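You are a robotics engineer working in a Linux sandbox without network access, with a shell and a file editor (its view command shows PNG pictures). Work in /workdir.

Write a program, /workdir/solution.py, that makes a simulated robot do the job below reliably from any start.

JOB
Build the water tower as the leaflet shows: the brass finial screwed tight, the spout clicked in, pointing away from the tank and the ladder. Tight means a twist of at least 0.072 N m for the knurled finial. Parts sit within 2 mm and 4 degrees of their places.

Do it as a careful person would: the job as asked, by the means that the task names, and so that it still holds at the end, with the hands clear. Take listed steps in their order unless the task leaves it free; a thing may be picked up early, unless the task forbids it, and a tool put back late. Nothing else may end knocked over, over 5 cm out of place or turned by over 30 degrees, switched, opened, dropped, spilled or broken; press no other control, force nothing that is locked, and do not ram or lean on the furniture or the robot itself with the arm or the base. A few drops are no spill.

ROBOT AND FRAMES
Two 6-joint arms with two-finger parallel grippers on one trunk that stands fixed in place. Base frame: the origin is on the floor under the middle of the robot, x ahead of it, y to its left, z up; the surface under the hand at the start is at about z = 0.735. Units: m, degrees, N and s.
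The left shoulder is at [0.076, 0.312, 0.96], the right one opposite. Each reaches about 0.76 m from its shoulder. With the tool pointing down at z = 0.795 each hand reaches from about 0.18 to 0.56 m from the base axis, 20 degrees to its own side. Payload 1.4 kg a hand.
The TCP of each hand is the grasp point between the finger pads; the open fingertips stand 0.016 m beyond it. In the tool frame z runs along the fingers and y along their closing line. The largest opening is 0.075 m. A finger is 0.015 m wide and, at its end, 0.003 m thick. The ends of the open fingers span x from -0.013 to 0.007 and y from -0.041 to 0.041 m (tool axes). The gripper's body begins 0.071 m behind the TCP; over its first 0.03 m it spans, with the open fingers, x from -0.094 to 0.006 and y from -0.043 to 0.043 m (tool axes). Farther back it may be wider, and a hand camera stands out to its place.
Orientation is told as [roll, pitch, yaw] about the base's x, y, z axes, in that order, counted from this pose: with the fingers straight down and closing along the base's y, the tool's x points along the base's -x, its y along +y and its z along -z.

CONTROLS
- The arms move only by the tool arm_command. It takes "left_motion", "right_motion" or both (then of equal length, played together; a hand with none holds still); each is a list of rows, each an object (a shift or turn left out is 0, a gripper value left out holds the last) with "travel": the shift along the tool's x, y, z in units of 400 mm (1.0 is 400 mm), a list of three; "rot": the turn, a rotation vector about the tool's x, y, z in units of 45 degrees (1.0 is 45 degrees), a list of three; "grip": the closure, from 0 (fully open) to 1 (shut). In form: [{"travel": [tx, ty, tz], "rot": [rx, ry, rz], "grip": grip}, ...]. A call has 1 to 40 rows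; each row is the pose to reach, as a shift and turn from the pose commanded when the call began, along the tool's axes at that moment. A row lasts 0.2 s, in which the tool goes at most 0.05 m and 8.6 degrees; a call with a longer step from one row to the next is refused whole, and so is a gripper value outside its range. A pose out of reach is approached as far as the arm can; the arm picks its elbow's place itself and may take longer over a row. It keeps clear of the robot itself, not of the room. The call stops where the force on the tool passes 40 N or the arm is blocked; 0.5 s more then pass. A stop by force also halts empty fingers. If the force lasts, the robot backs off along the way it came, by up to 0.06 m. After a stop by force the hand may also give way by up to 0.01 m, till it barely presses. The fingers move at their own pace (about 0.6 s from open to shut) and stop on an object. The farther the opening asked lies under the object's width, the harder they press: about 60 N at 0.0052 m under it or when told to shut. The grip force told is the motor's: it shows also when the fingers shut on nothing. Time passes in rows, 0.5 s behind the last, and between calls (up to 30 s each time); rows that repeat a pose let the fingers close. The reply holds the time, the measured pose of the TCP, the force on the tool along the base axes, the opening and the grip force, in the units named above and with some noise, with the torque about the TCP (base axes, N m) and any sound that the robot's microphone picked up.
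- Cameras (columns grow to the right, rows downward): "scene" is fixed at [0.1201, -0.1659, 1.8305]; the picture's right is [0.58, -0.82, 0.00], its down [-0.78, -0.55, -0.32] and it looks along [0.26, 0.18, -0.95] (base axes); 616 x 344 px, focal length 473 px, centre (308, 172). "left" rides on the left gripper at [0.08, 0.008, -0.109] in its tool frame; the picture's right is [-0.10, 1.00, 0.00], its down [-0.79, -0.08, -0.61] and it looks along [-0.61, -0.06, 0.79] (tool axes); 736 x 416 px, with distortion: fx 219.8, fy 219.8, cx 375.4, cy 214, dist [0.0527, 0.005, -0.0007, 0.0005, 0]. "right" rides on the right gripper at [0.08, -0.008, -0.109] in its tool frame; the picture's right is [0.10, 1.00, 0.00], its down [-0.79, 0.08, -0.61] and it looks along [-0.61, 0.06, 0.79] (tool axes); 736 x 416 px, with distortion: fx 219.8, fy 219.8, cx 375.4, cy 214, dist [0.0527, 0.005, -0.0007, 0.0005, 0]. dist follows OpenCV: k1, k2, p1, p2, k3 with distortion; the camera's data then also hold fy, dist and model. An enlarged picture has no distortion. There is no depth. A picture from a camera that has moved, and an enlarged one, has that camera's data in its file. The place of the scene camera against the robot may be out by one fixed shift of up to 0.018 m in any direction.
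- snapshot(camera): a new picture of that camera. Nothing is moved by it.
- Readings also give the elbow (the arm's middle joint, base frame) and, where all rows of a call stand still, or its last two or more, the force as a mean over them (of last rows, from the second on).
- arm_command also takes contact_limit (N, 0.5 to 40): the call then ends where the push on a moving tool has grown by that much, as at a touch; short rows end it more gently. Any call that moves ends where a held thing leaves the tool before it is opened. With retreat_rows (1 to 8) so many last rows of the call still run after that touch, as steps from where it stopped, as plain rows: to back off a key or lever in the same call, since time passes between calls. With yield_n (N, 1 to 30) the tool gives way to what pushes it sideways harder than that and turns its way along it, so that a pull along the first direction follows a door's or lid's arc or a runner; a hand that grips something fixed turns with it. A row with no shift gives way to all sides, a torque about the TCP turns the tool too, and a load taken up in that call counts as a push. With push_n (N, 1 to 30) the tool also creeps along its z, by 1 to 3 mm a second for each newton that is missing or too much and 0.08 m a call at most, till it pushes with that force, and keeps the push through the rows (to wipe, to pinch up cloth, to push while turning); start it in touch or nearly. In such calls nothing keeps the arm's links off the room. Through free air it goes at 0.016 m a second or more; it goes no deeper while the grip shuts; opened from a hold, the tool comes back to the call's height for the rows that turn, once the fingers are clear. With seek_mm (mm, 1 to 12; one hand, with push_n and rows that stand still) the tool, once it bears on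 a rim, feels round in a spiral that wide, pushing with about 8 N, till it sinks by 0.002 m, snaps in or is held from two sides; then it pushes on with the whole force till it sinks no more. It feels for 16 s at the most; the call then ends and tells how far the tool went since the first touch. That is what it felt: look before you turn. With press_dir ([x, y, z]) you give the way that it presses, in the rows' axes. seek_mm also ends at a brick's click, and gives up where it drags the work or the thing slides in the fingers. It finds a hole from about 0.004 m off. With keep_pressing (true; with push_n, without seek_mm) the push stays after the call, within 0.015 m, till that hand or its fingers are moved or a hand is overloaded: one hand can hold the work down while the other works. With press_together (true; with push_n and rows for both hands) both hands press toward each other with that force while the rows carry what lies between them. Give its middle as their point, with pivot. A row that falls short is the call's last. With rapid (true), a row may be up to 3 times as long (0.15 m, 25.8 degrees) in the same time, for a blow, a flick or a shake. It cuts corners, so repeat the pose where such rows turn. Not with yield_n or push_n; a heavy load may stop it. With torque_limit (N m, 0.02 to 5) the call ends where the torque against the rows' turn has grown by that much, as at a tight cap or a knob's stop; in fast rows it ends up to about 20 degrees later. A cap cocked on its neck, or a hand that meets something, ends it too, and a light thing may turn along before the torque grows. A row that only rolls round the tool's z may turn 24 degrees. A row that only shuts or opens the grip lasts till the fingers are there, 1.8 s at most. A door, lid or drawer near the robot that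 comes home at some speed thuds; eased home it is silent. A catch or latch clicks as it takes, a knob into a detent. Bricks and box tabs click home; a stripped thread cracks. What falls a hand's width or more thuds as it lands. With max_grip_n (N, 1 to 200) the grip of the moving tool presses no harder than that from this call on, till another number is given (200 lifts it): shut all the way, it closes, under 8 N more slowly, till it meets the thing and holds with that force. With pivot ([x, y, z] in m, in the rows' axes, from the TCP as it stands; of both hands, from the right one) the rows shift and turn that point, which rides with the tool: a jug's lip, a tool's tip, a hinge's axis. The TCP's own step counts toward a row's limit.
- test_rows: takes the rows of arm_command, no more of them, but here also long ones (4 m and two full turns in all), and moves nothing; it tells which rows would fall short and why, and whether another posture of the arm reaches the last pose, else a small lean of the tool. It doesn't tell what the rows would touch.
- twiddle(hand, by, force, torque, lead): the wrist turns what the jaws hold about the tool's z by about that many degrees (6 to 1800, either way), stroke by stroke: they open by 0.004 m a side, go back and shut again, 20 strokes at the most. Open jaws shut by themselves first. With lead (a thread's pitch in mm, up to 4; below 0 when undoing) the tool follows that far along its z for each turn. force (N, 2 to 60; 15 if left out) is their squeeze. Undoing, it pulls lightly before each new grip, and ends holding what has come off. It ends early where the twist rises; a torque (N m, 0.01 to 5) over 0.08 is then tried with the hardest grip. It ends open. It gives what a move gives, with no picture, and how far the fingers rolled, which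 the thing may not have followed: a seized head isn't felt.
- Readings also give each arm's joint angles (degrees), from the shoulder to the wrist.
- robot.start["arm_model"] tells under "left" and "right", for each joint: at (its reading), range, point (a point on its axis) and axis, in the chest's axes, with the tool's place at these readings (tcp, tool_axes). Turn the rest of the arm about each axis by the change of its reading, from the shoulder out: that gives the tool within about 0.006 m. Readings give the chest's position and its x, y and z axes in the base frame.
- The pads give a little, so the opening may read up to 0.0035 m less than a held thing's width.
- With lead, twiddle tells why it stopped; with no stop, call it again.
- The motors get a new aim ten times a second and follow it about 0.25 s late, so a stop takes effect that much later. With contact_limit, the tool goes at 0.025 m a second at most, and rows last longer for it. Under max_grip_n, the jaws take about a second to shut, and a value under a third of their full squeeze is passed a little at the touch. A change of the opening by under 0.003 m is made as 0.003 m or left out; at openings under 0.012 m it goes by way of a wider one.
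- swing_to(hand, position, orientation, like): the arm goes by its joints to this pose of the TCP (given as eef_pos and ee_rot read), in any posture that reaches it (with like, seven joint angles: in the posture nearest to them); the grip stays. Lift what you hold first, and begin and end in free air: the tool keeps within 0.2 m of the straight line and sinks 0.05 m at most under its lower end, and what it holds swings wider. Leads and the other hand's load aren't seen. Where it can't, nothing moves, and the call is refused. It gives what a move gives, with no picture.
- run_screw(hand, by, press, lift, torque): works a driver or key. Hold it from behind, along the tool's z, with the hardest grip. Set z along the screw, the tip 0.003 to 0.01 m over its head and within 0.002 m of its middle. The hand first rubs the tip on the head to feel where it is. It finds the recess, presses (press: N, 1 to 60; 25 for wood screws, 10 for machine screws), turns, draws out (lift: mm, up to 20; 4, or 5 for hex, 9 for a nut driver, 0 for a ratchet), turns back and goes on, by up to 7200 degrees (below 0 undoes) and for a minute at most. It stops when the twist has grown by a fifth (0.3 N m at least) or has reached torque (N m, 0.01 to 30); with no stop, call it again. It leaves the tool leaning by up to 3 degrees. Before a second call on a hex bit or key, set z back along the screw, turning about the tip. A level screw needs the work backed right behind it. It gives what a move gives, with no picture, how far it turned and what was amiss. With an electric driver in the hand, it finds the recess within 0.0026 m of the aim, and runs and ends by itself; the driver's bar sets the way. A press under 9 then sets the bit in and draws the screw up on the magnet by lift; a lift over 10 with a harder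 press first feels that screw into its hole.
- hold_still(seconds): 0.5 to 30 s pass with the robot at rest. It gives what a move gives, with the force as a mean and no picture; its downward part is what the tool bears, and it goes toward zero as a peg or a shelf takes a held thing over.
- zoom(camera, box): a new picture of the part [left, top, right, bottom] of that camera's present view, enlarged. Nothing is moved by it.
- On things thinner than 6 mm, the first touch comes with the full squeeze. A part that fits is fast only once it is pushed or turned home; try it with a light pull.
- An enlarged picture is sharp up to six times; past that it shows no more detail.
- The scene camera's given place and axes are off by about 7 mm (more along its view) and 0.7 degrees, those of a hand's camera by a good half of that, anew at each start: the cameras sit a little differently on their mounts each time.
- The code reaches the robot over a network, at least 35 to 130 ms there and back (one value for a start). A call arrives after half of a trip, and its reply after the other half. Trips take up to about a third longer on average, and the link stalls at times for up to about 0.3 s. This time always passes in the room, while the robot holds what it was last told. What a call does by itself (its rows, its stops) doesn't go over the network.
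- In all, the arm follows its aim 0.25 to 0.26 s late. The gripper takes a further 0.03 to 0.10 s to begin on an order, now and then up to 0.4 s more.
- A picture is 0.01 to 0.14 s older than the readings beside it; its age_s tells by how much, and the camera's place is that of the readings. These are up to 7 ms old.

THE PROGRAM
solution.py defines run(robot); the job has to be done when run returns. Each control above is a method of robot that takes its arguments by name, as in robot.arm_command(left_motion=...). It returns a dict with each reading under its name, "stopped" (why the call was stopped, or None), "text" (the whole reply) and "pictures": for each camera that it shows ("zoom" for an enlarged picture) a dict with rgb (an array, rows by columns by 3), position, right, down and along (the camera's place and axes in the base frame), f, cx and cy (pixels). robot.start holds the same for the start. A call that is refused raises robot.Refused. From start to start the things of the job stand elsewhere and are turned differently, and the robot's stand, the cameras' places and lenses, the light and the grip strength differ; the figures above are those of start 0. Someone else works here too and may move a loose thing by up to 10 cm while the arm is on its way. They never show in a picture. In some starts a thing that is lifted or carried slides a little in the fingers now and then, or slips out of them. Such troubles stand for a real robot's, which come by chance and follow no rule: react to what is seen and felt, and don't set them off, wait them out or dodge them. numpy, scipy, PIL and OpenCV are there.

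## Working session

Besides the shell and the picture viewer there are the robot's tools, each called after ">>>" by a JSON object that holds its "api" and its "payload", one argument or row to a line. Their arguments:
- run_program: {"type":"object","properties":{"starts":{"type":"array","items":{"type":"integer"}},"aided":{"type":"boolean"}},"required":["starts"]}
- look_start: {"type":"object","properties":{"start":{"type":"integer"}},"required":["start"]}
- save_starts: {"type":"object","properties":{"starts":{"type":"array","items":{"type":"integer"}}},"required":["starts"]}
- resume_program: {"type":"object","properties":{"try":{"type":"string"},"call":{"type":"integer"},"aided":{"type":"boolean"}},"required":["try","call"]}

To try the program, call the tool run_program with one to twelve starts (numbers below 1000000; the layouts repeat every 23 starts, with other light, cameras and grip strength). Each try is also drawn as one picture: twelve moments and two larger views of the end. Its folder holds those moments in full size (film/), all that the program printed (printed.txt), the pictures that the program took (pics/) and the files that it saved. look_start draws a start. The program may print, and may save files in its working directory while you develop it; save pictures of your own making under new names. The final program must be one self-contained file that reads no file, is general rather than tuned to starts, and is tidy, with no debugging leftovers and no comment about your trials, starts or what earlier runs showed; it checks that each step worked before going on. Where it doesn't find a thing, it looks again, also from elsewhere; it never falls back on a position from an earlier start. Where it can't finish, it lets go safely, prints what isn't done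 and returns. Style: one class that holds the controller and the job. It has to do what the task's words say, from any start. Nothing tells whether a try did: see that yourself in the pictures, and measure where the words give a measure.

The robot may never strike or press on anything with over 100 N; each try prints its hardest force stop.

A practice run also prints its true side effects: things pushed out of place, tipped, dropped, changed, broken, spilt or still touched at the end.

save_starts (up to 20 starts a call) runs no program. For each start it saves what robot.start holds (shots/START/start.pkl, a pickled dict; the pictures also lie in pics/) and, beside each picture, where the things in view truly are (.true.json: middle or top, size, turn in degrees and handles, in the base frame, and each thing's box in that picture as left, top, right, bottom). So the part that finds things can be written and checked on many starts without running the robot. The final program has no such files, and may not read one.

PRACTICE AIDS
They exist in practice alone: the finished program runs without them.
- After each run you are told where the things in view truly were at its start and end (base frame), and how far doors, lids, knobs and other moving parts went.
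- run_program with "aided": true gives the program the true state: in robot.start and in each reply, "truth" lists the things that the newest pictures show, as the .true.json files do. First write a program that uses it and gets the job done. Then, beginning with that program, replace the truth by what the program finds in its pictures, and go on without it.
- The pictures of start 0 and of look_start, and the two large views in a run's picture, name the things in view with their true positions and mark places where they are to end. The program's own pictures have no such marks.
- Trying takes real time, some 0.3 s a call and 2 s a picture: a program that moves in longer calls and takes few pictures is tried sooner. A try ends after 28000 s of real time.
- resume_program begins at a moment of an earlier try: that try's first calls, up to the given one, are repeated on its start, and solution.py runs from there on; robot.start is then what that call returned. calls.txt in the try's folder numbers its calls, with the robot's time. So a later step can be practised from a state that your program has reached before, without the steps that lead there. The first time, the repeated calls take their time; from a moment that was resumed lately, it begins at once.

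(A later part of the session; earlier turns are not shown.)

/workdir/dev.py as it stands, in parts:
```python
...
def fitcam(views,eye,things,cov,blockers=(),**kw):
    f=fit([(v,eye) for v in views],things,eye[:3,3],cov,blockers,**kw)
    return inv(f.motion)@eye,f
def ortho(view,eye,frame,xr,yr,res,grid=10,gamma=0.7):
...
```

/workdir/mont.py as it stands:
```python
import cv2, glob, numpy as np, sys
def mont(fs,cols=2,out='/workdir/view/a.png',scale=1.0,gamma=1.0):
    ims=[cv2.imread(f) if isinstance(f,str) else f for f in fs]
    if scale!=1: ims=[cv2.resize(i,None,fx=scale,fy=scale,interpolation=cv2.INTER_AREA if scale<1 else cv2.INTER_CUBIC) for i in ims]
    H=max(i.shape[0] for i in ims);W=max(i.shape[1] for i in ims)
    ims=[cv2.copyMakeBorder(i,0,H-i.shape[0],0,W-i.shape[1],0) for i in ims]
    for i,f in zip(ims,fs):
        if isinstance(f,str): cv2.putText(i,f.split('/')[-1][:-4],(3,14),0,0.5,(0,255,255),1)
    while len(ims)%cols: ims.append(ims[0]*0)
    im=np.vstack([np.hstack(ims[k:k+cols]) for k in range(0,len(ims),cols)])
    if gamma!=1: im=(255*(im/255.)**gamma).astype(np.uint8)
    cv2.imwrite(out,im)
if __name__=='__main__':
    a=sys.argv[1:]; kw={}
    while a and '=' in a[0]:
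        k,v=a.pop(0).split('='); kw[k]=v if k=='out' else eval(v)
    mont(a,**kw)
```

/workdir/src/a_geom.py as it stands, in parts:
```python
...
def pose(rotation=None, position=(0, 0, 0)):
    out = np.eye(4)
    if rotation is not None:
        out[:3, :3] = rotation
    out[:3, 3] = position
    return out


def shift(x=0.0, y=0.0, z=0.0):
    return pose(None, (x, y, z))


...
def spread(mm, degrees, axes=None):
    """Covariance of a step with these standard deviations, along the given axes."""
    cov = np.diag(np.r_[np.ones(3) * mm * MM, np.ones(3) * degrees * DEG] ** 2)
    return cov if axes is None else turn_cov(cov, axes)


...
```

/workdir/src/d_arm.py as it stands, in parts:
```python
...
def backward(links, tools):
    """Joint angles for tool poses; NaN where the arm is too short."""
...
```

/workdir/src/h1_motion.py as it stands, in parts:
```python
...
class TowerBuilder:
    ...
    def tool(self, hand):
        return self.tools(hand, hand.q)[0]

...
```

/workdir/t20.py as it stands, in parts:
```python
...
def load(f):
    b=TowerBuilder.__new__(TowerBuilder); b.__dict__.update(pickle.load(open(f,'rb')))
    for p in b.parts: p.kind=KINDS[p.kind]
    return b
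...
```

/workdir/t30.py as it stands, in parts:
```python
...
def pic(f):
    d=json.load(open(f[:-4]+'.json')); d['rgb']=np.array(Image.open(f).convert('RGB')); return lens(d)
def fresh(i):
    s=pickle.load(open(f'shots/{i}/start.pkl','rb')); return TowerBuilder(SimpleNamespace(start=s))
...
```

```bash
cd /workdir && ls runs/023_start12 runs/023_start12/fits | head -150 | tr '\n' ' '; echo; ls runs/023_start12/pics | grep png | tr '\n' ' '; echo; grep -n "PLAN\|SETBACK" runs/023_start12/log.txt; ls runs/023_start12/states
```

```text
runs/023_start12: calls.txt film film.png fits log.txt pics printed.txt solution.py states  runs/023_start12/fits: 0689_001_refit.jpg 0693_002_refit.jpg 0697_003_check_hold.jpg 0702_004_check_hold.jpg 0705_005_check_hold.jpg 0708_006_register.jpg 0708_007_check_hold.jpg 0715_008_register.jpg 0715_009_refit.jpg 0720_010_refit.jpg 0724_011_refit.jpg 0728_012_look.jpg 0728_013_refit.jpg 0734_014_look.jpg 0734_015_check_hold.jpg 0739_016_look.jpg 0739_017_look.jpg 0739_018_check_hold.jpg 0743_019_register.jpg 0746_020_register.jpg 0746_021_check_hold.jpg 0747_022_register.jpg 0747_023_measure.jpg 0752_024_register.jpg 0752_025_check_hold.jpg 0753_026_register.jpg 0753_027_measure.jpg 0760_028_register.jpg 0760_029_check_hold.jpg 0761_030_register.jpg 0761_031_measure.jpg 0766_032_register.jpg 0766_033_check_hold.jpg 0767_034_register.jpg 0767_035_measure.jpg 0774_036_register.jpg 0774_037_check_hold.jpg 0775_038_register.jpg 0775_039_measure.jpg 0782_040_check_hold.jpg 0787_041_register.jpg 0788_042_register.jpg 0788_043_refit.jpg 0788_044_refit.jpg 0790_045_identify.jpg 0790_046_identify.jpg 0795_047_refit.jpg 0800_048_look.jpg 0800_049_refit.jpg 0807_050_register.jpg 0809_051_register.jpg 0809_052_check_hold.jpg 0810_053_register.jpg 0810_054_measure.jpg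 0815_055_register.jpg 0815_056_check_hold.jpg 0816_057_register.jpg 0816_058_measure.jpg 0823_059_check_hold.jpg 0828_060_register.jpg 0829_061_register.jpg 0829_062_refit.jpg 0829_063_refit.jpg 0834_064_refit.jpg 0838_065_refit.jpg 0842_066_check_hold.jpg 0846_067_check_hold.jpg 0852_068_register.jpg 0852_069_check_hold.jpg 0853_070_register.jpg 0853_071_measure.jpg 0858_072_register.jpg 0858_073_check_hold.jpg 0859_074_register.jpg 0859_075_measure.jpg 0866_076_check_hold.jpg 0871_077_register.jpg 0872_078_register.jpg 0872_079_refit.jpg 0872_080_refit.jpg 0877_081_refit.jpg 0881_082_refit.jpg 0886_083_check_hold.jpg 0890_084_check_hold.jpg 0894_085_register.jpg 0897_086_register.jpg 0897_087_check_hold.jpg 0898_088_register.jpg 0898_089_measure.jpg 0903_090_register.jpg 0903_091_check_hold.jpg 0904_092_register.jpg 0904_093_measure.jpg 0910_094_check_hold.jpg 0922_095_register.jpg 0923_096_register.jpg 0923_097_refit.jpg 0923_098_refit.jpg 0928_099_refit.jpg 0932_100_refit.jpg 0936_101_check_hold.jpg 0940_102_look.jpg 0940_103_look.jpg 0940_104_check_hold.jpg 0943_105_look.jpg 0943_106_look.jpg 0943_107_check_hold.jpg 0946_108_look.jpg 0947_109_register.jpg 0950_110_look.jpg 0951_111_register.jpg 0954_112_look.jpg 0955_113_register.jpg 0958_114_look.jpg 0959_115_register.jpg 0962_116_look.jpg 0963_117_register.jpg 0967_118_register.jpg 0967_119_check_hold.jpg 0972_120_register.jpg 0972_121_check_hold.jpg 0977_122_register.jpg 0977_123_check_hold.jpg 0984_124_check_hold.jpg 0996_125_register.jpg 0996_126_refit.jpg 1000_127_look.jpg 1000_128_look.jpg 1000_129_refit.jpg 1004_130_look.jpg 1004_131_look.jpg 1004_132_refit.jpg 1005_133_look.jpg 1009_134_look.jpg 1015_135_look.jpg 1021_136_look.jpg 1026_137_look.jpg 1032_138_look.jpg 
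1000_left.png 1001_zoom.png 1003_left.png 1004_zoom.png 1007_right.png 1008_zoom.png 1011_right.png 1012_zoom.png 1015_right.png 1016_zoom.png 1020_right.png 1021_zoom.png 1024_right.png 1025_zoom.png 1029_zoom.png 1034_zoom.png 1039_zoom.png 1046_zoom.png 1058_zoom.png 1061_left.png 1062_zoom.png 1065_left.png 1066_zoom.png 1067_left.png 1068_zoom.png 1069_zoom.png 1071_left.png 1072_zoom.png 1073_zoom.png 1074_zoom.png 1075_zoom.png 1078_left.png 1079_zoom.png 1080_zoom.png 1081_zoom.png 1084_right.png 1085_zoom.png 1086_zoom.png 1089_left.png 1090_zoom.png 1091_zoom.png 1092_zoom.png 1093_zoom.png 1095_left.png 1096_zoom.png 1097_zoom.png 1100_right.png 1101_zoom.png 1104_left.png 1105_zoom.png 1106_zoom.png 1109_right.png 1110_zoom.png 1111_zoom.png 1115_left.png 1116_zoom.png 1117_zoom.png 1118_zoom.png 1119_zoom.png 1122_right.png 1123_zoom.png 1125_right.png 1126_zoom.png 1128_right.png 1129_zoom.png 1130_zoom.png 1133_left.png 1134_zoom.png 1135_zoom.png 1136_zoom.png 1137_zoom.png 1139_left.png 1140_zoom.png 1141_zoom.png 1144_right.png 1145_zoom.png 1148_left.png 1149_zoom.png 1150_zoom.png 1151_zoom.png 1152_zoom.png 1154_left.png 1155_zoom.png 1156_zoom.png 1159_right.png 1160_zoom.png 1164_left.png 1165_zoom.png 1166_zoom.png 1169_right.png 1170_zoom.png 1171_zoom.png 1174_left.png 1175_zoom.png 1176_zoom.png 1177_zoom.png 1178_zoom.png 1181_right.png 1182_zoom.png 1183_zoom.png 1185_right.png 1186_zoom.png 1188_right.png 1189_zoom.png 1190_zoom.png 1193_left.png 1194_zoom.png 1195_zoom.png 1196_zoom.png 1197_zoom.png 1199_left.png 1200_zoom.png 1201_zoom.png 1204_right.png 1205_zoom.png 1206_zoom.png 1209_left.png 1210_zoom.png 1212_zoom.png 1213_zoom.png 1214_zoom.png 1216_left.png 1217_zoom.png 1218_zoom.png 1221_right.png 1222_zoom.png 1225_left.png 1226_zoom.png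 1229_left.png 1230_zoom.png 1233_left.png 1234_zoom.png 1237_left.png 1238_zoom.png 1242_zoom.png 1250_left.png 1251_zoom.png 1252_zoom.png 1254_left.png 1255_zoom.png 1257_left.png 1258_zoom.png 1260_left.png 1261_zoom.png 1263_left.png 1264_zoom.png 1265_zoom.png 1266_zoom.png 1270_right.png 1273_left.png 1274_zoom.png 1275_zoom.png 1276_zoom.png 1279_right.png 1281_right.png 1282_zoom.png 1285_left.png 1286_zoom.png 1287_zoom.png 1288_zoom.png 1291_right.png 1292_zoom.png 1294_right.png 1296_right.png 1297_zoom.png 1298_zoom.png 1299_zoom.png 1302_left.png 1303_zoom.png 1304_zoom.png 1306_left.png 1307_zoom.png 1308_zoom.png 1310_left.png 1311_zoom.png 1313_left.png 1314_zoom.png 1315_zoom.png 1316_zoom.png 1320_right.png 1321_zoom.png 1324_left.png 1327_right.png 1329_right.png 1330_zoom.png 1331_zoom.png 1334_left.png 1335_zoom.png 1336_zoom.png 1337_zoom.png 1340_right.png 1341_zoom.png 1343_right.png 1345_right.png 1346_zoom.png 741_zoom.png 744_right.png 745_zoom.png 749_zoom.png 753_zoom.png 757_right.png 758_zoom.png 760_right.png 761_zoom.png 764_zoom.png 771_zoom.png 776_right.png 777_zoom.png 780_right.png 781_zoom.png 785_zoom.png 791_zoom.png 795_right.png 796_zoom.png 799_left.png 800_zoom.png 803_zoom.png 804_zoom.png 809_zoom.png 810_zoom.png 817_zoom.png 818_zoom.png 824_zoom.png 825_zoom.png 832_zoom.png 833_zoom.png 840_zoom.png 845_zoom.png 846_zoom.png 847_right.png 848_zoom.png 852_right.png 853_zoom.png 858_zoom.png 865_left.png 866_zoom.png 868_zoom.png 869_zoom.png 874_zoom.png 875_zoom.png 882_zoom.png 887_zoom.png 888_zoom.png 892_left.png 893_zoom.png 897_zoom.png 901_zoom.png 904_left.png 905_zoom.png 908_right.png 912_zoom.png 913_zoom.png 918_zoom.png 919_zoom.png 926_zoom.png 931_zoom.png 932_zoom.png 936_left.png 937_zoom.png 941_zoom.png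 946_zoom.png 949_left.png 950_zoom.png 953_right.png 954_zoom.png 957_zoom.png 958_zoom.png 963_zoom.png 964_zoom.png 971_zoom.png 983_zoom.png 984_zoom.png 988_left.png 989_zoom.png 993_zoom.png 997_zoom.png 
1:[685] PLAN ladder right take az90/t50 (-55.0,300.0,0.0;t0.0,y0.0) w14 0.5s
17:[698] PLAN ladder right put az-75/t44 (-15.0,-231.0,0.0;t0.0,y15.0) w14 6.2s
21:[702] PLAN ladder right put az-75/t50 (-15.0,-231.0,0.0;t0.0,y15.0) w14 5.9s
37:[715] PLAN ladder right take az105/t-40 (-13.6,-231.3,1.6;t0.3,y-165.3) w14 1.1s
42:[720] PLAN ladder right take az104/t-40 (-10.9,-235.4,1.9;t0.1,y-165.9) w14 1.1s
60:[735] PLAN ladder right put az-90/t-40 (0.0,-59.0,8.0;t0.0,y0.0) w14 0.0s
127:[790] PLAN ladder right take az-90/t-40 (0.9,-59.7,10.0;t0.5,y-0.0) w14 1.3s
173:[829] PLAN spout left take az58/t-35 (-139.5,161.1,7.4;t90.1,y-26.9) w4 1.1s
190:[843] PLAN spout left put az-90/t55 (-55.0,215.0,0.0;t0.0,y90.0) w4 1.1s
225:[872] PLAN spout left take az2/t50 (-54.7,214.9,0.1;t0.5,y92.1) w12 0.2s
243:[887] PLAN spout left put az-90/t50 (0.4,43.5,72.9;t0.0,y0.2) w12 0.0s
285:[923] PLAN spout left take az-90/t60 (0.8,43.2,72.9;t0.2,y-0.4) w12 0.5s
302:[937] PLAN spout left put az-90/t60 (0.4,43.5,72.9;t0.0,y0.2) w12 0.0s
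306:[940] PLAN spout left put az-90/t52 (0.4,43.5,72.9;t0.0,y0.2) w12 0.0s
367:[996] PLAN spout left take az-90/t60 (0.2,44.5,73.2;t0.8,y0.0) w12 0.5s
372:[1000] PLAN spout left take az-89/t59/l-3 (-2.3,47.3,75.4;t3.5,y1.1) w12 0.8s
504:[1066] SETBACK spout the spout is not to be seen ['advance', 'pick', 'find_again', 'find']
631:[1125] SETBACK spout the spout is not to be seen ['advance', 'find']
700:[1160] PLAN spout left take az-92/t59 (3.5,66.0,74.7;t3.0,y-2.3) w12 0.7s
705:[1164] PLAN spout left take az-91/t55/l-3 (1.9,77.1,78.5;t5.6,y-0.6) w12 0.4s
710:[1168] PLAN spout left take az-91/t54/l-3 (2.1,82.8,79.4;t6.4,y-0.7) w12 0.3s
725:[1181] SETBACK spout the left hand was stopped: stopped in row 4 (left hand): the held thing left the tool; the commanded pose is now the measured one ['advance', 'pick', 'glide', 'play', 'play']
937:[1278] SETBACK spout the spout is not to be seen ['advance', 'find']
0685_ladder.pkl
0698_ladder.pkl
0702_ladder.pkl
0715_ladder.pkl
0720_ladder.pkl
0735_ladder.pkl
0790_ladder.pkl
0803_ladder.pkl
0829_spout.pkl
0843_spout.pkl
0872_spout.pkl
0887_spout.pkl
0923_spout.pkl
0937_spout.pkl
0940_spout.pkl
0996_spout.pkl
1000_spout.pkl
1066_spout.pkl
1125_spout.pkl
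1160_spout.pkl
1164_spout.pkl
1168_spout.pkl
1232_spout.pkl
1278_end.pkl
```

```bash
cd /workdir && cat runs/023_start12/log.txt | cut -c1-170 | awk -F'[][]' '$2>=686 && $2<=790'
```

```text
[686] set_jaws r n1 lag [ 0.4  1.   0.7 -0.4  0.1  0. ] F [-3.2 -0.2 -1.6] w34.3 tcp [ -2.9 -17.  210.7]
[687] travel r n21 lag [-3.4 -0.8 -0.3 -0.2 -0.2  0.7] F [-0.4 -1.   0.2] w34.3 tcp [-58.3 266.5  84.7]
[689]   fit look 0.84/607 [-2.1  0.5  1.7 -0.1  0.2  0.1] sd [0.3 0.2 0.3 0.1 0.1 0.1]
[689]   fit refit 0.74/319 [ 0.  -0.6  0.3  0.4  0.1  1.2] sd [0.  0.4 0.2 0.5 0.1 0.9]
[690] trim r n2 lag [-0.5  0.1  0.6 -0.1 -0.   0.1] F [-3.2 -3.7  1. ] w34.3 tcp [-52.5 268.8  82.5]
[691] pick r n6 lag [-2.3 -2.  -0.4 -0.2  0.3  0.4] F [-3.4 -3.8  1.5] w34.3 tcp [-56.9 281.7  48.7]
[692] pick r n4 lag [-2.5 -1.3  0.4 -0.3  0.3  0.5] F [-2.5 -4.8  2.1] w34.3 tcp [-57.3 288.8  36.9]
[693]   fit look 0.97/266 [-0.1 -0.   0.1  0.1  0.  -0.1] sd [0.3 0.2 0.2 0.1 0.  0.1]
[693]   fit refit 0.70/319 [ 0.   0.  -0.2 -0.3 -0.   1.1] sd [0.  0.5 0.2 0.3 0.1 0.9]
[694] trim r n2 lag [-2.2 -0.4  0.4  0.   0.2  0.1] F [-3.7 -4.   1.7] w34.3 tcp [-54.5 290.9  35.2]
[695] set_jaws r n4 lag [-1.2  0.1  0.6  0.1  0.1  0.2] F [2.3 2.7 1.5] w13.3 tcp [-53.5 291.4  35.4]
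[696] pick r n4 lag [-2.2  0.  -3.2  0.   0.2  0.1] F [ 0.5  0.5 -1.5] w13.3 part (-54.7,299.9,12.6;t0.1,y1.9)
[697]   fit look 0.96/192 [ 0.7  0.3  1.5 -0.  -0.1 -0. ] sd [0.3 0.3 0.2 0.1 0.  0.1]
[697]   fit check_hold 0.76/319 [  0.5 -14.7   2.4   6.7   0.3   0.3] sd [0.1 0.6 0.3 0.9 0.1 0.3]
[698] pick r n5 lag [-0.7  0.1 -2.2  0.   0.3 -0.2] F [ 3.6  5.  -1.7] w13.3 part (-52.6,274.4,49.0;t6.8,y1.5)
[698] PLAN ladder right put az-75/t44 (-15.0,-231.0,0.0;t0.0,y15.0) w14 6.2s
[700] travel r n37 lag [0.4 1.1 0.9 0.4 0.4 0.5] F [-0.8 -0.7  1.4] w13.3 part (-18.3,-217.1,49.5;t0.6,y-164.5)
[702]   fit look 1.00/152 [ 2.1 -0.3 -0.8 -0.1 -0.2  0.2] sd [0.6 0.7 0.6 0.1 0.  0.1]
[702]   fit check_hold 0.74/318 [  3.2 -12.   -5.3   6.3   1.8   0.1] sd [0.2 0.6 0.3 1.  0.3 0.3]
[702] PLAN ladder right put az-75/t50 (-15.0,-231.0,0.0;t0.0,y15.0) w14 5.9s
[703] travel r n11 lag [ 0.9  1.   0.9  0.2 -0.2  0.1] F [-0.8  1.   1.7] w13.3 part (-17.9,-215.6,48.5;t0.3,y-164.9)
[705]   fit look 1.00/141 [ 1.7 -1.  -0.7 -0.2 -0.1  0.1] sd [0.6 0.8 0.6 0.1 0.  0.1]
[705]   fit check_hold 0.72/318 [ 0.1 -0.2 -0.   0.7  0.3  0.2] sd [0.2 0.6 0.3 1.  0.3 0.3]
[706] set_down r n5 lag [ 1.   0.1  0.5 -0.1 -0.2  0. ] F [0.1 0.9 0.9] w13.3 part (-13.9,-231.1,16.4;t0.2,y-164.9)
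[707] lower r n3 lag [ 0.7 -0.3  0.2 -0.1 -0.1  0.1] F [-2.  -0.8  0.4] w13.3 part (-14.3,-231.5,4.1;t0.2,y-164.9)
[708]   fit register 0.00/0 [0. 0. 0. 0. 0. 0.] sd [0.9 0.9 0.9 0.2 0.2 0.4]
[708]   fit check_hold 0.80/318 [ 0.2 -0.5 -0.   0.6  0.3  0.1] sd [0.2 0.7 0.3 1.  0.3 0.3]
[709] trim r n1 lag [ 0.6 -0.7  0.7 -0.3 -0.2  0.1] F [ 0.3 -0.4  1.4] w13.3 part (-15.0,-231.6,3.6;t0.2,y-164.9)
[710] trim r n1 lag [ 0.6 -0.8  1.1 -0.4 -0.2  0.1] F [-0.1 -0.1  0.9] w13.3 part (-15.1,-231.4,3.5;t0.2,y-165.0)
[711] lower r n3 lag [ 0.9 -1.8  2.5 -0.7 -0.3  0.1] F [-4.6 -0.7  3.9] w13.3 part (-14.8,-232.6,0.9;t0.5,y-165.0)
[712] set_jaws r n1 lag [ 0.7 -1.7  1.6 -0.7 -0.2  0. ] F [-2.4 -0.5  1.8] w21.1 tcp [ -16.9 -225.2   34.6]
[713] release r n4 lag [ 0.4 -0.7 -2.7 -0.1  0.3  0.2] F [ 2.1 -0.2 -2.3] w21.1 tcp [ -18.  -219.9   46.3]
[714] release r n4 lag [ 0.   0.  -2.6 -0.1  0.5  0.2] F [-0.4 -0.4 -3.7] w21.1 tcp [ -21.8 -206.8   73.5]
[715]   fit register 0.00/0 [0. 0. 0. 0. 0. 0.] sd [0.9 0.9 0.9 0.2 0.2 0.4]
[715]   fit refit 0.74/319 [ 1.5 -0.6  1.6  0.3  0.1 -0.3] sd [0.2 0.5 0.3 0.8 0.3 1.4]
[715] PLAN ladder right take az105/t-40 (-13.6,-231.3,1.6;t0.3,y-165.3) w14 1.1s
[716] set_jaws r n1 lag [-0.1 -0.3 -2.1 -0.1  0.2  0.2] F [ 3.3  0.6 -0.9] w34.3 tcp [ -21.9 -207.1   73.9]
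[718] travel r n48 lag [ 0.5 -0.9  1.9 -0.6  0.   0.1] F [-0.7 -1.2  1. ] w34.3 tcp [ -19.9 -205.2  108.4]
[720]   fit look 0.92/65 [-0.   1.4 -1.2  0.3  0.2  0.1] sd [0.7 0.8 0.8 0.1 0.1 0.1]
[720]   fit refit 0.72/250 [ 2.5 -3.9  1.9  0.1  0.  -0.7] sd [0.  0.1 0.4 0.1 0.  0.4]
[720] PLAN ladder right take az104/t-40 (-10.9,-235.4,1.9;t0.1,y-165.9) w14 1.1s
[721] set_jaws r n1 lag [ 0.3 -0.5  1.1 -0.4  0.   0. ] F [ 0.1 -0.2  2. ] w34.3 tcp [ -19.6 -207.2  109.5]
[722] travel r n9 lag [ 0.6 -0.7  0.7 -0.4  0.2  0.3] F [ 0.1 -0.3  2.2] w34.3 tcp [ -17.1 -208.8  107.4]
[724]   fit look 0.91/66 [ 0.3  0.7 -0.8  0.2  0.1  0.2] sd [0.7 0.8 0.8 0.1 0.1 0.1]
[724]   fit refit 0.74/242 [-0.1 -0.   1.9  0.1  0.  -0.4] sd [0.  0.1 0.4 0.1 0.  0.4]
[725] trim r n2 lag [-0.1 -0.7  0.7 -0.4  0.2  0.2] F [-2.3 -0.6  1.4] w34.3 tcp [ -17.7 -209.5  103.8]
[726] pick r n9 lag [-0.1  0.9  0.2 -0.1 -0.3 -0.4] F [-2.2 -0.6  2.2] w34.3 tcp [ -12.8 -227.    50.7]
[727] pick r n4 lag [ 0.   0.3  0.6 -0.  -0.3 -0.4] F [-2.2  0.5  2. ] w34.3 tcp [ -11.5 -232.6   38. ]
[728]   fit look 0.00/0 [0. 0. 0. 0. 0. 0.] sd [0.9 1.  0.9 0.2 0.2 0.2]
[728]   fit refit 0.73/229 [-0.2 -2.4  1.5 -0.1 -0.  -0.2] sd [0.  0.  0.2 0.  0.  0.2]
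[729] trim r n1 lag [ 0.3  0.9 -0.3 -0.1 -0.2 -0.3] F [-0.8  0.3  1. ] w34.3 tcp [ -11.4 -234.5   36.9]
[730] trim r n1 lag [-0.4  0.2 -1.  -0.2 -0.1 -0.2] F [ 1.6  0.9 -0.6] w34.3 tcp [ -12.3 -235.7   36.8]
[731] trim r n1 lag [-0.6  0.4 -1.4 -0.3  0.  -0. ] F [-1.1  0.3 -1.1] w34.3 tcp [ -12.1 -235.2   37. ]
[732] set_jaws r n4 lag [ 0.7  0.6 -0.9 -0.2 -0.1 -0.1] F [0.9 0.9 0.3] w13.3 tcp [ -10.8 -235.    37.4]
[733] pick r n4 lag [ 0.7  0.5 -2.5 -0.2 -0.2 -0. ] F [ 1.6  0.  -1.8] w13.3 part (-9.9,-237.8,18.1;t0.1,y-166.3)
[734]   fit look 0.00/0 [0. 0. 0. 0. 0. 0.] sd [0.9 1.  0.9 0.2 0.2 0.2]
[734]   fit check_hold 0.73/205 [-0.1  0.5  0.3 -0.1  0.3 -0.1] sd [0.  0.  0.2 0.  0.  0.2]
[735] pick r n5 lag [ 0.3 -0.4 -1.8 -0.3  0.   0.1] F [ 3.8  2.2 -2.3] w13.3 part (-13.3,-227.1,51.7;t0.2,y-166.2)
[735] PLAN ladder right put az-90/t-40 (0.0,-59.0,8.0;t0.0,y0.0) w14 0.0s
[737] travel r n43 lag [ 0.7 -1.4 -0.9 -0.5 -0.1  0. ] F [-0.8 -0.8  0.9] w13.3 part (0.6,-72.6,55.0;t0.5,y0.0)
[739]   fit look 0.61/800 [-2.9  3.   0.5 -0.3 -0.1 -1.4] sd [0.2 0.2 0.2 0.1 0.1 0.1]
[739]   fit check_hold 0.68/204 [-0.1 -0.5  0.3  0.  -0.2 -0.1] sd [0.  0.  0.2 0.  0.  0.2]
[740] set_jaws l n1 lag [ 0.  -0.2 -0.5 -0.  -0.2  0.1] F [ 0.  -0.1 -0.4] w74.9 tcp [-214.   577.4  253.1]
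[741] travel l n29 lag [ 1.7 -0.4 -0.4 -0.   0.  -0. ] F [-0.3  2.2  1.1] w74.9 tcp [-106.7   -5.8   68. ]
[742]   fit look 0.81/432 [-0.6 -0.5 -0.3 -0.2 -0.3 -0.1] sd [0.3 0.3 0.4 0.1 0.1 0.1]
[743]   fit register 0.68/450 [ 0.5  1.3 -0.   0.  -0.  -0.8] sd [0.3 0.3 0.2 0.1 0.1 0.2]
[744] set_down r n5 lag [ 0.6 -0.8 -1.  -0.  -0.2  0.2] F [ 0.3 -1.3  1.7] w13.3 part (0.6,-59.8,22.0;t0.2,y0.2)
[745] lower r n2 lag [-0.1 -0.5 -0.6 -0.  -0.1  0.2] F [-3.1  0.4  1.2] w13.3 part (-0.2,-59.6,18.5;t0.1,y0.2)
[746]   fit register 0.73/330 [-0.4 -0.5  2.2  0.1  0.2  0. ] sd [0.  0.  0.1 0.1 0.1 0. ]
[746]   fit check_hold 0.65/205 [-0.1 -0.5  0.4  0.1 -0.2 -0.1] sd [0.  0.  0.2 0.  0.  0.2]
[747]   fit register 0.74/450 [ 0.3 -0.1  0.2 -0.   0.1  0.2] sd [0.2 0.2 0.1 0.1 0.1 0.1]
[747]   fit measure 0.66/319 [-0.8 -0.6 -0.6  0.4 -0.  -0. ] sd [0.2 0.1 0.1 0.1 0.  0. ]
[748] trim r n1 lag [-0.7  0.8 -2.5  0.2  0.1 -0. ] F [-0.5 -1.2 -1.6] w13.3 part (-1.0,-57.7,16.8;t0.3,y-0.2)
[749] trim r n1 lag [-0.   1.1 -2.4  0.3  0.1 -0.1] F [ 0.2 -0.5 -1.4] w13.3 part (0.3,-58.3,18.5;t0.2,y-0.1)
[750] trim r n1 lag [ 0.3  1.  -1.6  0.4  0.1 -0.3] F [ 0.8 -0.1 -2.3] w13.3 part (0.3,-58.7,19.6;t0.2,y-0.2)
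[751] trim r n1 lag [ 0.9  0.9 -0.8  0.5 -0.  -0.1] F [-1.2  0.1 -0.3] w13.3 part (0.7,-59.1,20.1;t0.2,y0.0)
[752]   fit register 0.70/342 [-0.  -0.6  0.  -0.   0.  -0. ] sd [0.  0.  0.1 0.1 0.1 0. ]
[752]   fit check_hold 0.70/205 [ 0.7  0.6  0.5 -0.4 -0.2 -0.2] sd [0.  0.  0.2 0.  0.  0.2]
[753]   fit register 0.75/450 [ 0.1  0.2  0.1  0.   0.  -0. ] sd [0.2 0.2 0.1 0.1 0.1 0.1]
[753]   fit measure 0.62/317 [-0.8 -0.6 -0.5  0.3 -0.   0. ] sd [0.2 0.1 0.1 0.1 0.  0. ]
[754] trim r n1 lag [ 0.2  1.2 -0.6  0.5 -0.  -0.1] F [ 2.  -0.4 -0.6] w13.3 part (-0.7,-58.6,19.3;t0.1,y0.1)
[755] trim r n1 lag [-0.2  1.2 -0.7  0.4 -0.1 -0.1] F [ 1.3 -0.5 -0.3] w13.3 part (-0.7,-58.9,19.0;t0.1,y-0.0)
[756] trim r n1 lag [-0.6  1.3 -0.8  0.4 -0.1 -0.1] F [ 1.3 -0.3 -0.5] w13.3 part (-0.8,-58.9,18.9;t0.1,y-0.0)
[757] trim r n1 lag [-0.4  1.6 -0.5  0.4 -0.2 -0.1] F [-2.2 -0.7  0.1] w13.3 part (-0.2,-58.7,19.3;t0.1,y0.0)
[758] bear r n24 lag [ 1.3  3.8  6.4  2.2 -0.5  0.2] F [-1.8 -0.8  4.9] w13.3 part (0.0,-56.1,13.1;t1.4,y0.1)
[759] lower r n4 lag [-0.1  1.8 -1.6  0.7  0.   0.2] F [ 0.7 -1.3 -1.9] w13.3 part (-1.9,-58.9,17.5;t0.4,y0.2)
[760]   fit register 0.69/338 [ 0.1  0.3  0.5 -0.  -0.   0.1] sd [0.  0.  0.1 0.1 0.1 0. ]
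[760]   fit check_hold 0.72/205 [ 0.8  0.6  0.4 -0.3 -0.1 -0.1] sd [0.  0.  0.2 0.  0.  0.2]
[761]   fit register 0.76/450 [ 0.3  0.2 -0.  -0.  -0.   0. ] sd [0.2 0.2 0.1 0.1 0.1 0.1]
[761]   fit measure 0.63/319 [-0.8 -0.5 -0.4  0.3 -0.  -0. ] sd [0.2 0.1 0.1 0.1 0.  0. ]
[762] trim r n1 lag [-0.6  1.3 -1.3  0.5  0.2 -0. ] F [ 3.6 -0.5 -1.3] w13.3 part (-0.9,-59.6,19.1;t0.3,y-0.2)
[763] trim r n1 lag [-1.   1.2 -1.3  0.4  0.4 -0.1] F [-1.1 -0.9 -0.9] w13.3 part (-0.8,-59.3,19.0;t0.3,y-0.1)
[764] trim r n1 lag [-0.9  1.  -1.8  0.4  0.2 -0.2] F [ 3.  -0.2 -1.2] w13.3 part (-0.2,-59.4,18.6;t0.2,y-0.2)
[765] trim r n1 lag [-0.9  0.8 -1.8  0.3  0.1 -0.4] F [ 0.2 -0.2 -1.6] w13.3 part (-0.2,-59.4,18.8;t0.2,y-0.2)
[766]   fit register 0.69/336 [ 0.2 -0.3  0.1 -0.  -0.  -0.1] sd [0.  0.  0.1 0.1 0.1 0. ]
[766]   fit check_hold 0.72/205 [ 0.8  0.5  0.4 -0.3 -0.1 -0.1] sd [0.  0.  0.2 0.  0.  0.2]
[767]   fit register 0.72/450 [ 0.  -0.   0.1  0.  -0.  -0. ] sd [0.2 0.2 0.1 0.1 0.1 0.1]
[767]   fit measure 0.61/319 [-0.8 -0.6 -0.3  0.2 -0.  -0. ] sd [0.2 0.1 0.1 0.1 0.  0. ]
[768] trim r n1 lag [ 1.3  0.1 -0.1  0.1 -0.2 -0.2] F [-3.3  0.6  1.1] w13.3 part (2.2,-59.8,20.6;t0.4,y0.2)
[769] trim r n1 lag [ 1.6 -0.4 -0.3 -0.1 -0.1 -0. ] F [-0.5  0.9  1.8] w13.3 part (0.8,-59.8,19.4;t0.2,y0.2)
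[770] trim r n1 lag [ 0.8  0.2 -0.9 -0.2  0.2  0.2] F [0.8 0.2 0.9] w13.3 part (-0.8,-58.9,18.6;t0.3,y0.3)
[771] trim r n1 lag [-0.8  0.2 -2.8 -0.1  0.1  0. ] F [ 2.3  0.  -1.9] w13.3 part (-2.0,-58.9,17.0;t0.1,y-0.0)
[772] bear r n25 lag [ 2.2  3.5  5.7  2.6 -0.5  0.2] F [ 3.5 -2.9  4.5] w13.3 part (1.0,-56.2,12.5;t1.8,y0.1)
[773] lower r n4 lag [ 0.6  1.7 -1.6  0.7 -0.2  0.3] F [ 2.8 -1.  -3.1] w13.3 part (-1.0,-59.0,17.5;t0.1,y0.3)
[774]   fit register 0.70/339 [-0.2  0.6 -0.2  0.   0.1  0.1] sd [0.  0.  0.1 0.1 0.1 0. ]
[774]   fit check_hold 0.73/205 [ 0.8  0.6  0.4 -0.2 -0.1 -0.1] sd [0.  0.  0.2 0.  0.  0.2]
[775]   fit register 0.73/450 [0.2 0.2 0.  0.  0.  0. ] sd [0.2 0.2 0.1 0.1 0.1 0.1]
[775]   fit measure 0.63/319 [-0.8 -0.7 -0.3  0.1 -0.  -0. ] sd [0.2 0.1 0.1 0.1 0.  0. ]
[776] trim r n1 lag [-0.1  1.4 -1.4  0.5 -0.2  0.4] F [ 1.2 -0.9 -1.9] w13.3 part (-0.9,-59.5,19.0;t0.2,y0.1)
[777] trim r n1 lag [ 0.2  0.7 -1.8  0.4 -0.2  0.2] F [ 2.3 -0.5  0.2] w13.3 part (-0.1,-60.0,18.6;t0.2,y-0.1)
[778] trim r n1 lag [ 0.3  0.2 -2.1  0.3 -0.3  0.1] F [ 1.9 -0.4 -0.3] w13.3 part (-0.1,-60.0,18.6;t0.2,y-0.1)
[779] trim r n1 lag [-0.7 -0.1 -2.2  0.1 -0.1  0.1] F [ 4.  -0.6 -1.7] w13.3 part (-1.3,-59.8,18.7;t0.2,y-0.1)
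[780] bear r n27 lag [ 1.8  1.   1.1  0.4 -0.4 -0.2] F [ 3.1 -0.5  1.1] w13.3 part (0.3,-59.7,7.6;t0.4,y-0.2)
[781] has_sunk r n1 lag [ 0.1  0.  -0.1  0.1 -0.  -0. ] F [-1.2  0.5  1.5] w13.3 part (0.3,-59.7,7.5;t0.3,y-0.2)
[782]   fit check_hold 0.69/195 [ 0.8  0.6  0.2 -0.2 -0.1 -0.1] sd [0.  0.  0.2 0.  0.  0.2]
[783] lower r n1 lag [ 0.3  0.6  1.   0.2 -0.   0.1] F [ 0.4 -1.5  2.6] w13.3 part (1.1,-58.5,7.5;t0.4,y-0.1)
[784] set_jaws r n1 lag [-0.1  0.6  0.3  0.2  0.1  0.1] F [-1.2  0.1  1.2] w21.1 tcp [  0.7 -60.6  40.2]
[785] release r n4 lag [ 0.1  1.2 -3.1  0.   0.3 -0.2] F [-0.6  0.  -2.7] w21.1 tcp [  1.1 -64.6  51.9]
[786] release r n4 lag [-0.   0.7 -3.2  0.1  0.2 -0.2] F [-0.5  1.4 -1.8] w21.1 tcp [  0.9 -75.2  80.1]
[787]   fit register 0.70/398 [-0.6 -1.7  0.  -0.1  0.1 -0.5] sd [0.  0.  0.2 0.  0.1 0. ]
[788]   fit register 0.73/450 [-0.4  1.2  0.1  0.  -0.  -0.3] sd [0.2 0.2 0.1 0.1 0.1 0.1]
[788]   fit refit 0.55/550 [ 0.5 -0.1 -0.   0.2 -0.   0.8] sd [0.  0.  0.1 0.1 0.1 0.3]
[789]   fit look 0.67/374 [-0.2 -0.6 -2.3  0.4 -0.3  0.2] sd [0.2 0.3 0.3 0.1 0.1 0.1]
[790]   fit identify 0.70/225 [ 1.2 -0.4  2.  -0.3  0.3 -0. ] sd [0.  0.1 0.4 0.1 0.  0.3]
[790]   fit identify 0.71/225 [ 1.2 -0.5 -3.7 -0.3  0.3 -0.1] sd [0.  0.1 0.4 0.1 0.  0.3]
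[790] PLAN ladder right take az-90/t-40 (0.9,-59.7,10.0;t0.5,y-0.0) w14 1.3s
```

```bash
cd /workdir && P=runs/023_start12/pics; python3 mont.py cols=2 $P/741_zoom.png $P/745_zoom.png $P/777_zoom.png $P/785_zoom.png $P/804_zoom.png $P/846_zoom.png; grep -i ladder shots/0/pics/000_left.true.json | head -3; python3 -c "
import json
for th in json.load(open('shots/0/pics/000_left.true.json'))['things']: print(th)"
```

```text
{"time_s": 0.0, "things": [{"name": "boarded pipe shaft", "centre": [0.502, 0.147, 0.775], "size": [0.018, 0.018, 0.062], "yaw": -24.0, "tilt": 0, "foot_top_z": [0.744, 0.806], "box": [218, 252, 246, 282]}, {"name": "timber leg", "centre": [0.44, 0.17, 0.778], "size": [0.013, 0.013, 0.068], "yaw": -90.0, "tilt": 0, "foot_top_z": [0.744, 0.812], "box": [215, 231, 243, 258]}, {"name": "timber leg", "centre": [0.44, 0.125, 0.778], "size": [0.013, 0.013, 0.068], "yaw": -90.0, "tilt": 0, "foot_top_z": [0.744, 0.812], "box": [189, 232, 220, 260]}, {"name": "timber leg", "centre": [0.44, 0.08, 0.778], "size": [0.013, 0.013, 0.068], "yaw": -90.0, "tilt": 0, "foot_top_z": [0.744, 0.812], "box": [163, 233, 198, 261]}, {"name": "timber leg", "centre": [0.44, 0.035, 0.778], "size": [0.013, 0.013, 0.068], "yaw": -90.0, "tilt": 0, "foot_top_z": [0.744, 0.812], "box": [136, 234, 174, 261]}, {"name": "plank deck", "centre": [0.339, -0.325, 0.751], "size": [0.106, 0.058, 0.014], "yaw": 97.0, "tilt": 0, "foot_top_z": [0.744, 0.758]}, {"name": "stave tank", "centre": [0.422, -0.277, 0.769], "size": [0.054, 0.054, 0.05], "yaw": -109.0, "tilt": 0, "foot_top_z": [0.744, 0.794], "box": [-51, 223, 11, 266]}, {"name": "conical roof", "centre": [0.476, -0.421, 0.754], "size": [0.059, 0.059, 0.02], "yaw": 127.0, "tilt": 0, "foot_top_z": [0.744, 0.764], "box": [-51, 265, -37, 273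]}, {"name": "ladder", "centre": [0.36, 0.18, 0.79], "size": [0.008, 0.016, 0.092], "yaw": -90.0, "tilt": 0, "foot_top_z": [0.744, 0.836], "box": [180, 193, 228, 234]}, {"name": "knurled finial", "centre": [0.255, -0.334, 0.751], "size": [0.015, 0.015, 0.025], "yaw": 12.0, "tilt": 90, "foot_top_z": [0.741, 0.761]}, {"name": "filler spout", "centre": [0.247, 0.075, 0.75], "size": [0.042, 0.012, 0.047], "yaw": -61.0, "tilt": 90, "foot_top_z": [0.744, 0.756], "box": [76, 118, 127, 155]}, {"name": "tower base", "centre": [0.415, -0.12, 0.822], "size": [0.15, 0.096, 0.156], "yaw": -90.0, "tilt": 0, "foot_top_z": [0.744, 0.899], "box": [-52, 204, 137, 293]}, {"name": "blue project board", "centre": [0.51, -0.12, 0.742], "size": [0.76, 0.52, 0.015], "yaw": -90.0, "tilt": 0, "foot_top_z": [0.735, 0.75], "box": [-56, 113, 322, 342]}, {"name": "blue plug", "centre": [0.52, 0.574, 0.741], "size": [0.013, 0.011, 0.049], "yaw": 180.0, "tilt": 90, "foot_top_z": [0.735, 0.746], "box": [432, 251, 439, 257]}, {"name": "blue lead", "centre": [0.54, 0.421, 0.737], "corners": [[0.52, 0.551, 0.741], [0.526, 0.308, 0.737], [0.557, 0.311, 0.737], [0.56, 0.551, 0.741]], "top_z": 0.741, "box": [319, 253, 432, 271]}, {"name": "water tower leaflet", "centre": [0.667, -0.12, 0.877], "size": [0.42, 0.193, 0.265], "yaw": -90.0, "tilt": 0, "foot_top_z": [0.744, 1.009], "box": [-75, 279, 225, 468]}]}
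{'name': 'boarded pipe shaft', 'centre': [0.502, 0.147, 0.775], 'size': [0.018, 0.018, 0.062], 'yaw': -24.0, 'tilt': 0, 'foot_top_z': [0.744, 0.806], 'box': [218, 252, 246, 282]}
{'name': 'timber leg', 'centre': [0.44, 0.17, 0.778], 'size': [0.013, 0.013, 0.068], 'yaw': -90.0, 'tilt': 0, 'foot_top_z': [0.744, 0.812], 'box': [215, 231, 243, 258]}
{'name': 'timber leg', 'centre': [0.44, 0.125, 0.778], 'size': [0.013, 0.013, 0.068], 'yaw': -90.0, 'tilt': 0, 'foot_top_z': [0.744, 0.812], 'box': [189, 232, 220, 260]}
{'name': 'timber leg', 'centre': [0.44, 0.08, 0.778], 'size': [0.013, 0.013, 0.068], 'yaw': -90.0, 'tilt': 0, 'foot_top_z': [0.744, 0.812], 'box': [163, 233, 198, 261]}
{'name': 'timber leg', 'centre': [0.44, 0.035, 0.778], 'size': [0.013, 0.013, 0.068], 'yaw': -90.0, 'tilt': 0, 'foot_top_z': [0.744, 0.812], 'box': [136, 234, 174, 261]}
{'name': 'plank deck', 'centre': [0.339, -0.325, 0.751], 'size': [0.106, 0.058, 0.014], 'yaw': 97.0, 'tilt': 0, 'foot_top_z': [0.744, 0.758]}
{'name': 'stave tank', 'centre': [0.422, -0.277, 0.769], 'size': [0.054, 0.054, 0.05], 'yaw': -109.0, 'tilt': 0, 'foot_top_z': [0.744, 0.794], 'box': [-51, 223, 11, 266]}
{'name': 'conical roof', 'centre': [0.476, -0.421, 0.754], 'size': [0.059, 0.059, 0.02], 'yaw': 127.0, 'tilt': 0, 'foot_top_z': [0.744, 0.764], 'box': [-51, 265, -37, 273]}
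{'name': 'ladder', 'centre': [0.36, 0.18, 0.79], 'size': [0.008, 0.016, 0.092], 'yaw': -90.0, 'tilt': 0, 'foot_top_z': [0.744, 0.836], 'box': [180, 193, 228, 234]}
{'name': 'knurled finial', 'centre': [0.255, -0.334, 0.751], 'size': [0.015, 0.015, 0.025], 'yaw': 12.0, 'tilt': 90, 'foot_top_z': [0.741, 0.761]}
{'name': 'filler spout', 'centre': [0.247, 0.075, 0.75], 'size': [0.042, 0.012, 0.047], 'yaw': -61.0, 'tilt': 90, 'foot_top_z': [0.744, 0.756], 'box': [76, 118, 127, 155]}
{'name': 'tower base', 'centre': [0.415, -0.12, 0.822], 'size': [0.15, 0.096, 0.156], 'yaw': -90.0, 'tilt': 0, 'foot_top_z': [0.744, 0.899], 'box': [-52, 204, 137, 293]}
{'name': 'blue project board', 'centre': [0.51, -0.12, 0.742], 'size': [0.76, 0.52, 0.015], 'yaw': -90.0, 'tilt': 0, 'foot_top_z': [0.735, 0.75], 'box': [-56, 113, 322, 342]}
{'name': 'blue plug', 'centre': [0.52, 0.574, 0.741], 'size': [0.013, 0.011, 0.049], 'yaw': 180.0, 'tilt': 90, 'foot_top_z': [0.735, 0.746], 'box': [432, 251, 439, 257]}
{'name': 'blue lead', 'centre': [0.54, 0.421, 0.737], 'corners': [[0.52, 0.551, 0.741], [0.526, 0.308, 0.737], [0.557, 0.311, 0.737], [0.56, 0.551, 0.741]], 'top_z': 0.741, 'box': [319, 253, 432, 271]}
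{'name': 'water tower leaflet', 'centre': [0.667, -0.12, 0.877], 'size': [0.42, 0.193, 0.265], 'yaw': -90.0, 'tilt': 0, 'foot_top_z': [0.744, 1.009], 'box': [-75, 279, 225, 468]}
```

View /workdir/view/a.png

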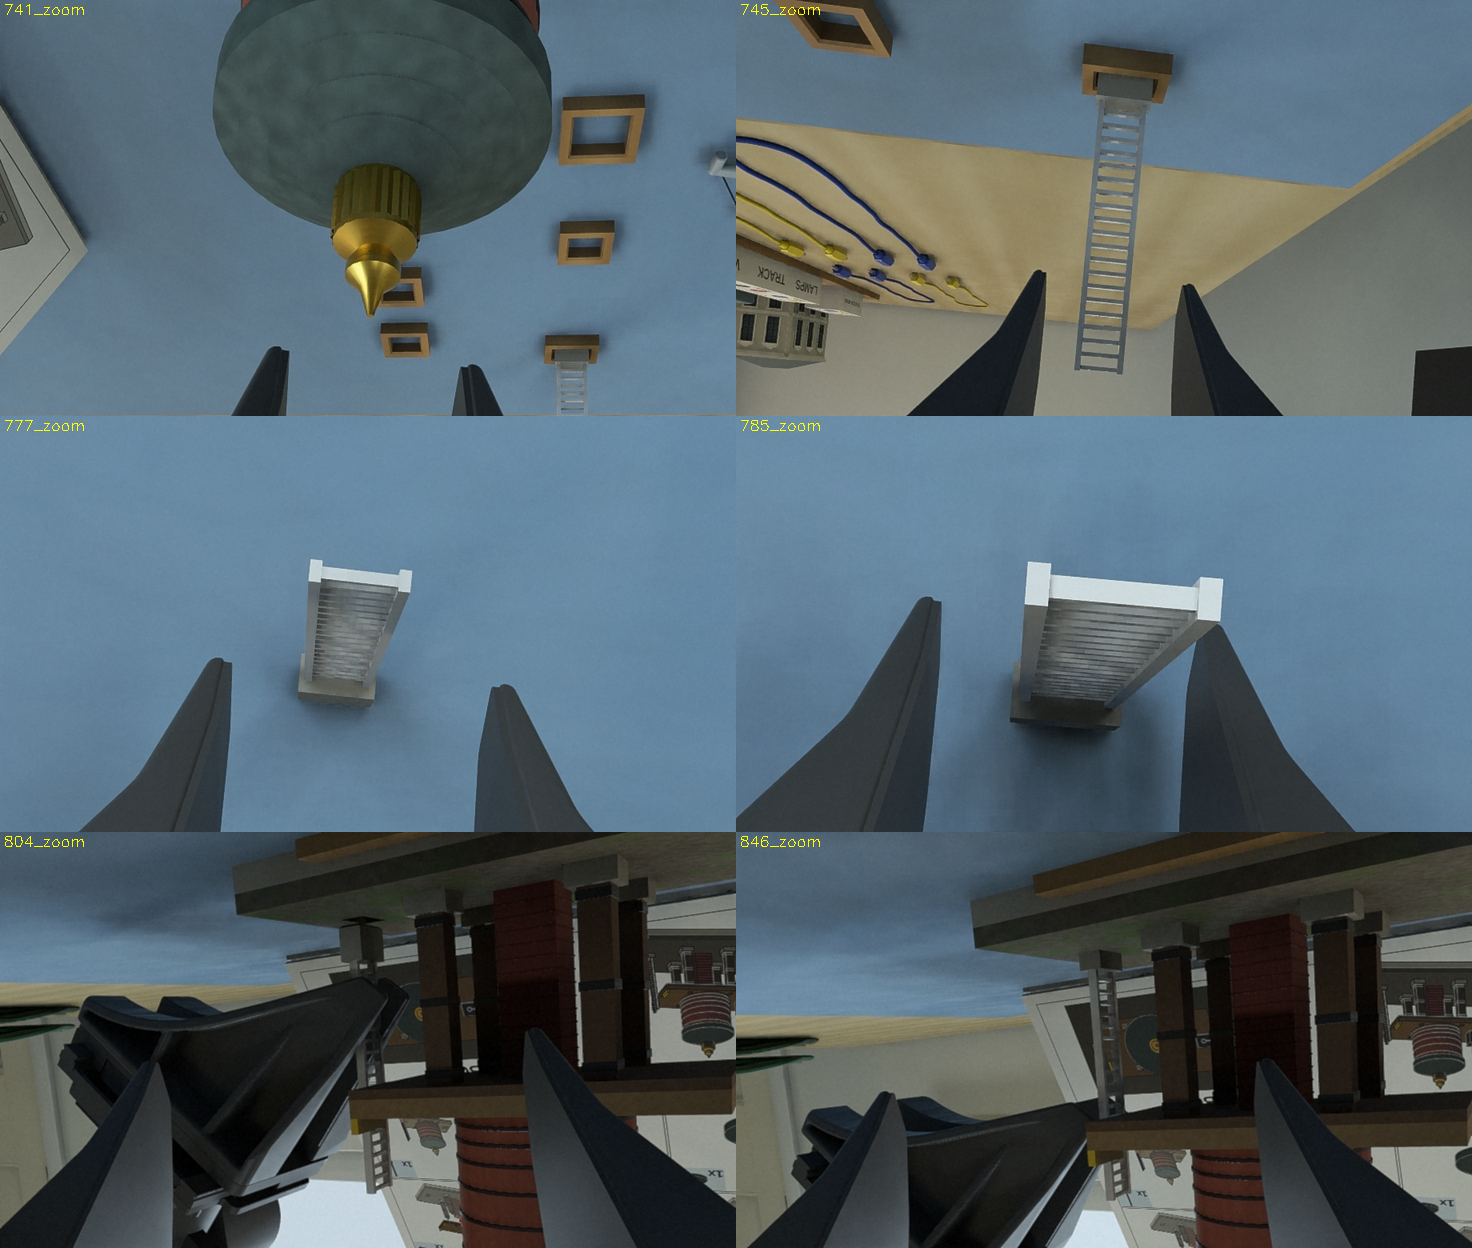

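```bash
cd /workdir && cat t20.py; cat > t32.py <<'E'
from t30 import *
from t20 import load
R='runs/023_start12/'
def eye_of(b,name,f):
    h=b.hands[name]; v=pic(f); 
    return v
def posed(b,name,wide):
    h=b.hands[name]; v=pic(wide); h.read=v.eye@inv(M0[name]); h.q=backward(h.links,h.read[None])[0]; h.drift=np.eye(4); return b.tool(h)@h.mount
b0=fresh(12); M0={n:h.mount for n,h in b0.hands.items()}
if __name__=='__main__':
    b=load(R+'states/0685_ladder.pkl')
    eye=posed(b,'right',R+'pics/744_right.png')
    vs=[pic(R+'pics/744_right.png'),pic(R+'pics/745_zoom.png')]
    marks=[(BASE, BOARD_FRAME), (FITTINGS, BOARD_FRAME), (BOARD, BOARD_FRAME)]
    e,f=fitcam(vs,eye,marks,spread(3,0.5)); print(f.share,f.count,(f.step/U6).round(1))
    fr=shift(-0.055,0.2985,0)@pose(np.c_[EX,EZ,-EY])
    a=ortho(vs[1],e,fr,(-15,15),(-4,100),0.1,grid=5)
    z=pic(R+'pics/749_zoom.png')
    eye=posed(b,'right',R+'pics/749_zoom.png'); e2,f=fitcam([z],eye,marks,spread(3,0.5)); print(f.share,f.count,(f.step/U6).round(1))
    c=ortho(z,e2,fr,(-15,15),(-4,100),0.1,grid=5)
    cv2.imwrite('view/a.png',np.hstack([a,c,cv2.resize(cv2.imread(R+'pics/749_zoom.png')[:,250:500],(625,1040))]))
E
python3 t32.py
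```

```text
from debug import *
def load(f):
    b=TowerBuilder.__new__(TowerBuilder); b.__dict__.update(pickle.load(open(f,'rb')))
    for p in b.parts: p.kind=KINDS[p.kind]
    return b
if __name__=='__main__':
  for f,hn,foot,lag,F in [('0515_plan_roof','right',shift(0,0,.156)@spin(EZ,15),[7.9,4.8,10.2,1.5,-2.2,-.1],[1.4,-.1,8.6]),
                        ('0515_plan_roof','right',shift(0,0,.156)@spin(EZ,15),[2.9,2,6.5,.7,-1,-.3],[-.8,-.7,4.5]),
                        ('0272_plan_leg','left',shift(-.021,.023,.012),[5.7,-1.5,6.3,0,-1.5,.5],[-2.8,-1.1,6.7]),
                        ('0272_plan_leg','left',shift(-.021,.023,.012),[3,0,5.7,-.1,-1.5,.4],[-5.7,4.8,7.3]),
                        ('0097_plan_shaft','right',shift(0,0,.012)@spin(EZ,-90),[1.8,-.7,5.8,-.5,-1,-.5],[-11,-1.7,10.2]),
                        ('0375_plan_deck','right',shift(-.027,-.216,0)@spin(EZ,-165),[-.7,1,3.8,.1,.5,0],[-.9,.5,10.8])]:
    b=load(f'runs/013_start8/states/{f}.pkl'); h=b.hands[hn]
    q=b.joints(h,foot@inv(h.hold)); T,P,A=forward(h.links,q); T,P,A=T[0],P[0],A[0]
    J=np.c_[np.cross(A,T[:3,3]-P),A].T
    dq=np.linalg.solve(J,np.array(lag)*U6); ft=(T@h.hold)[:3,3]
    Jf=np.cross(A,ft-P).T
    print(f,desc(T),'dq',(dq/DEG).round(2),'tau',(Jf.T@F).round(2))
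    print('   ',*[ (lambda d:(d/d[2]).round(2))(Jf@(np.array([1,1,1,r,r,r])*(Jf.T@EZ))) for r in (1,2,4,8)])
0.829153605015674 638 [-3.6  1.4  2.7 -0.3  0.2 -0. ]
0.8637873754152824 301 [-3.6  1.   2.4 -0.1  0.2 -0.1]
```

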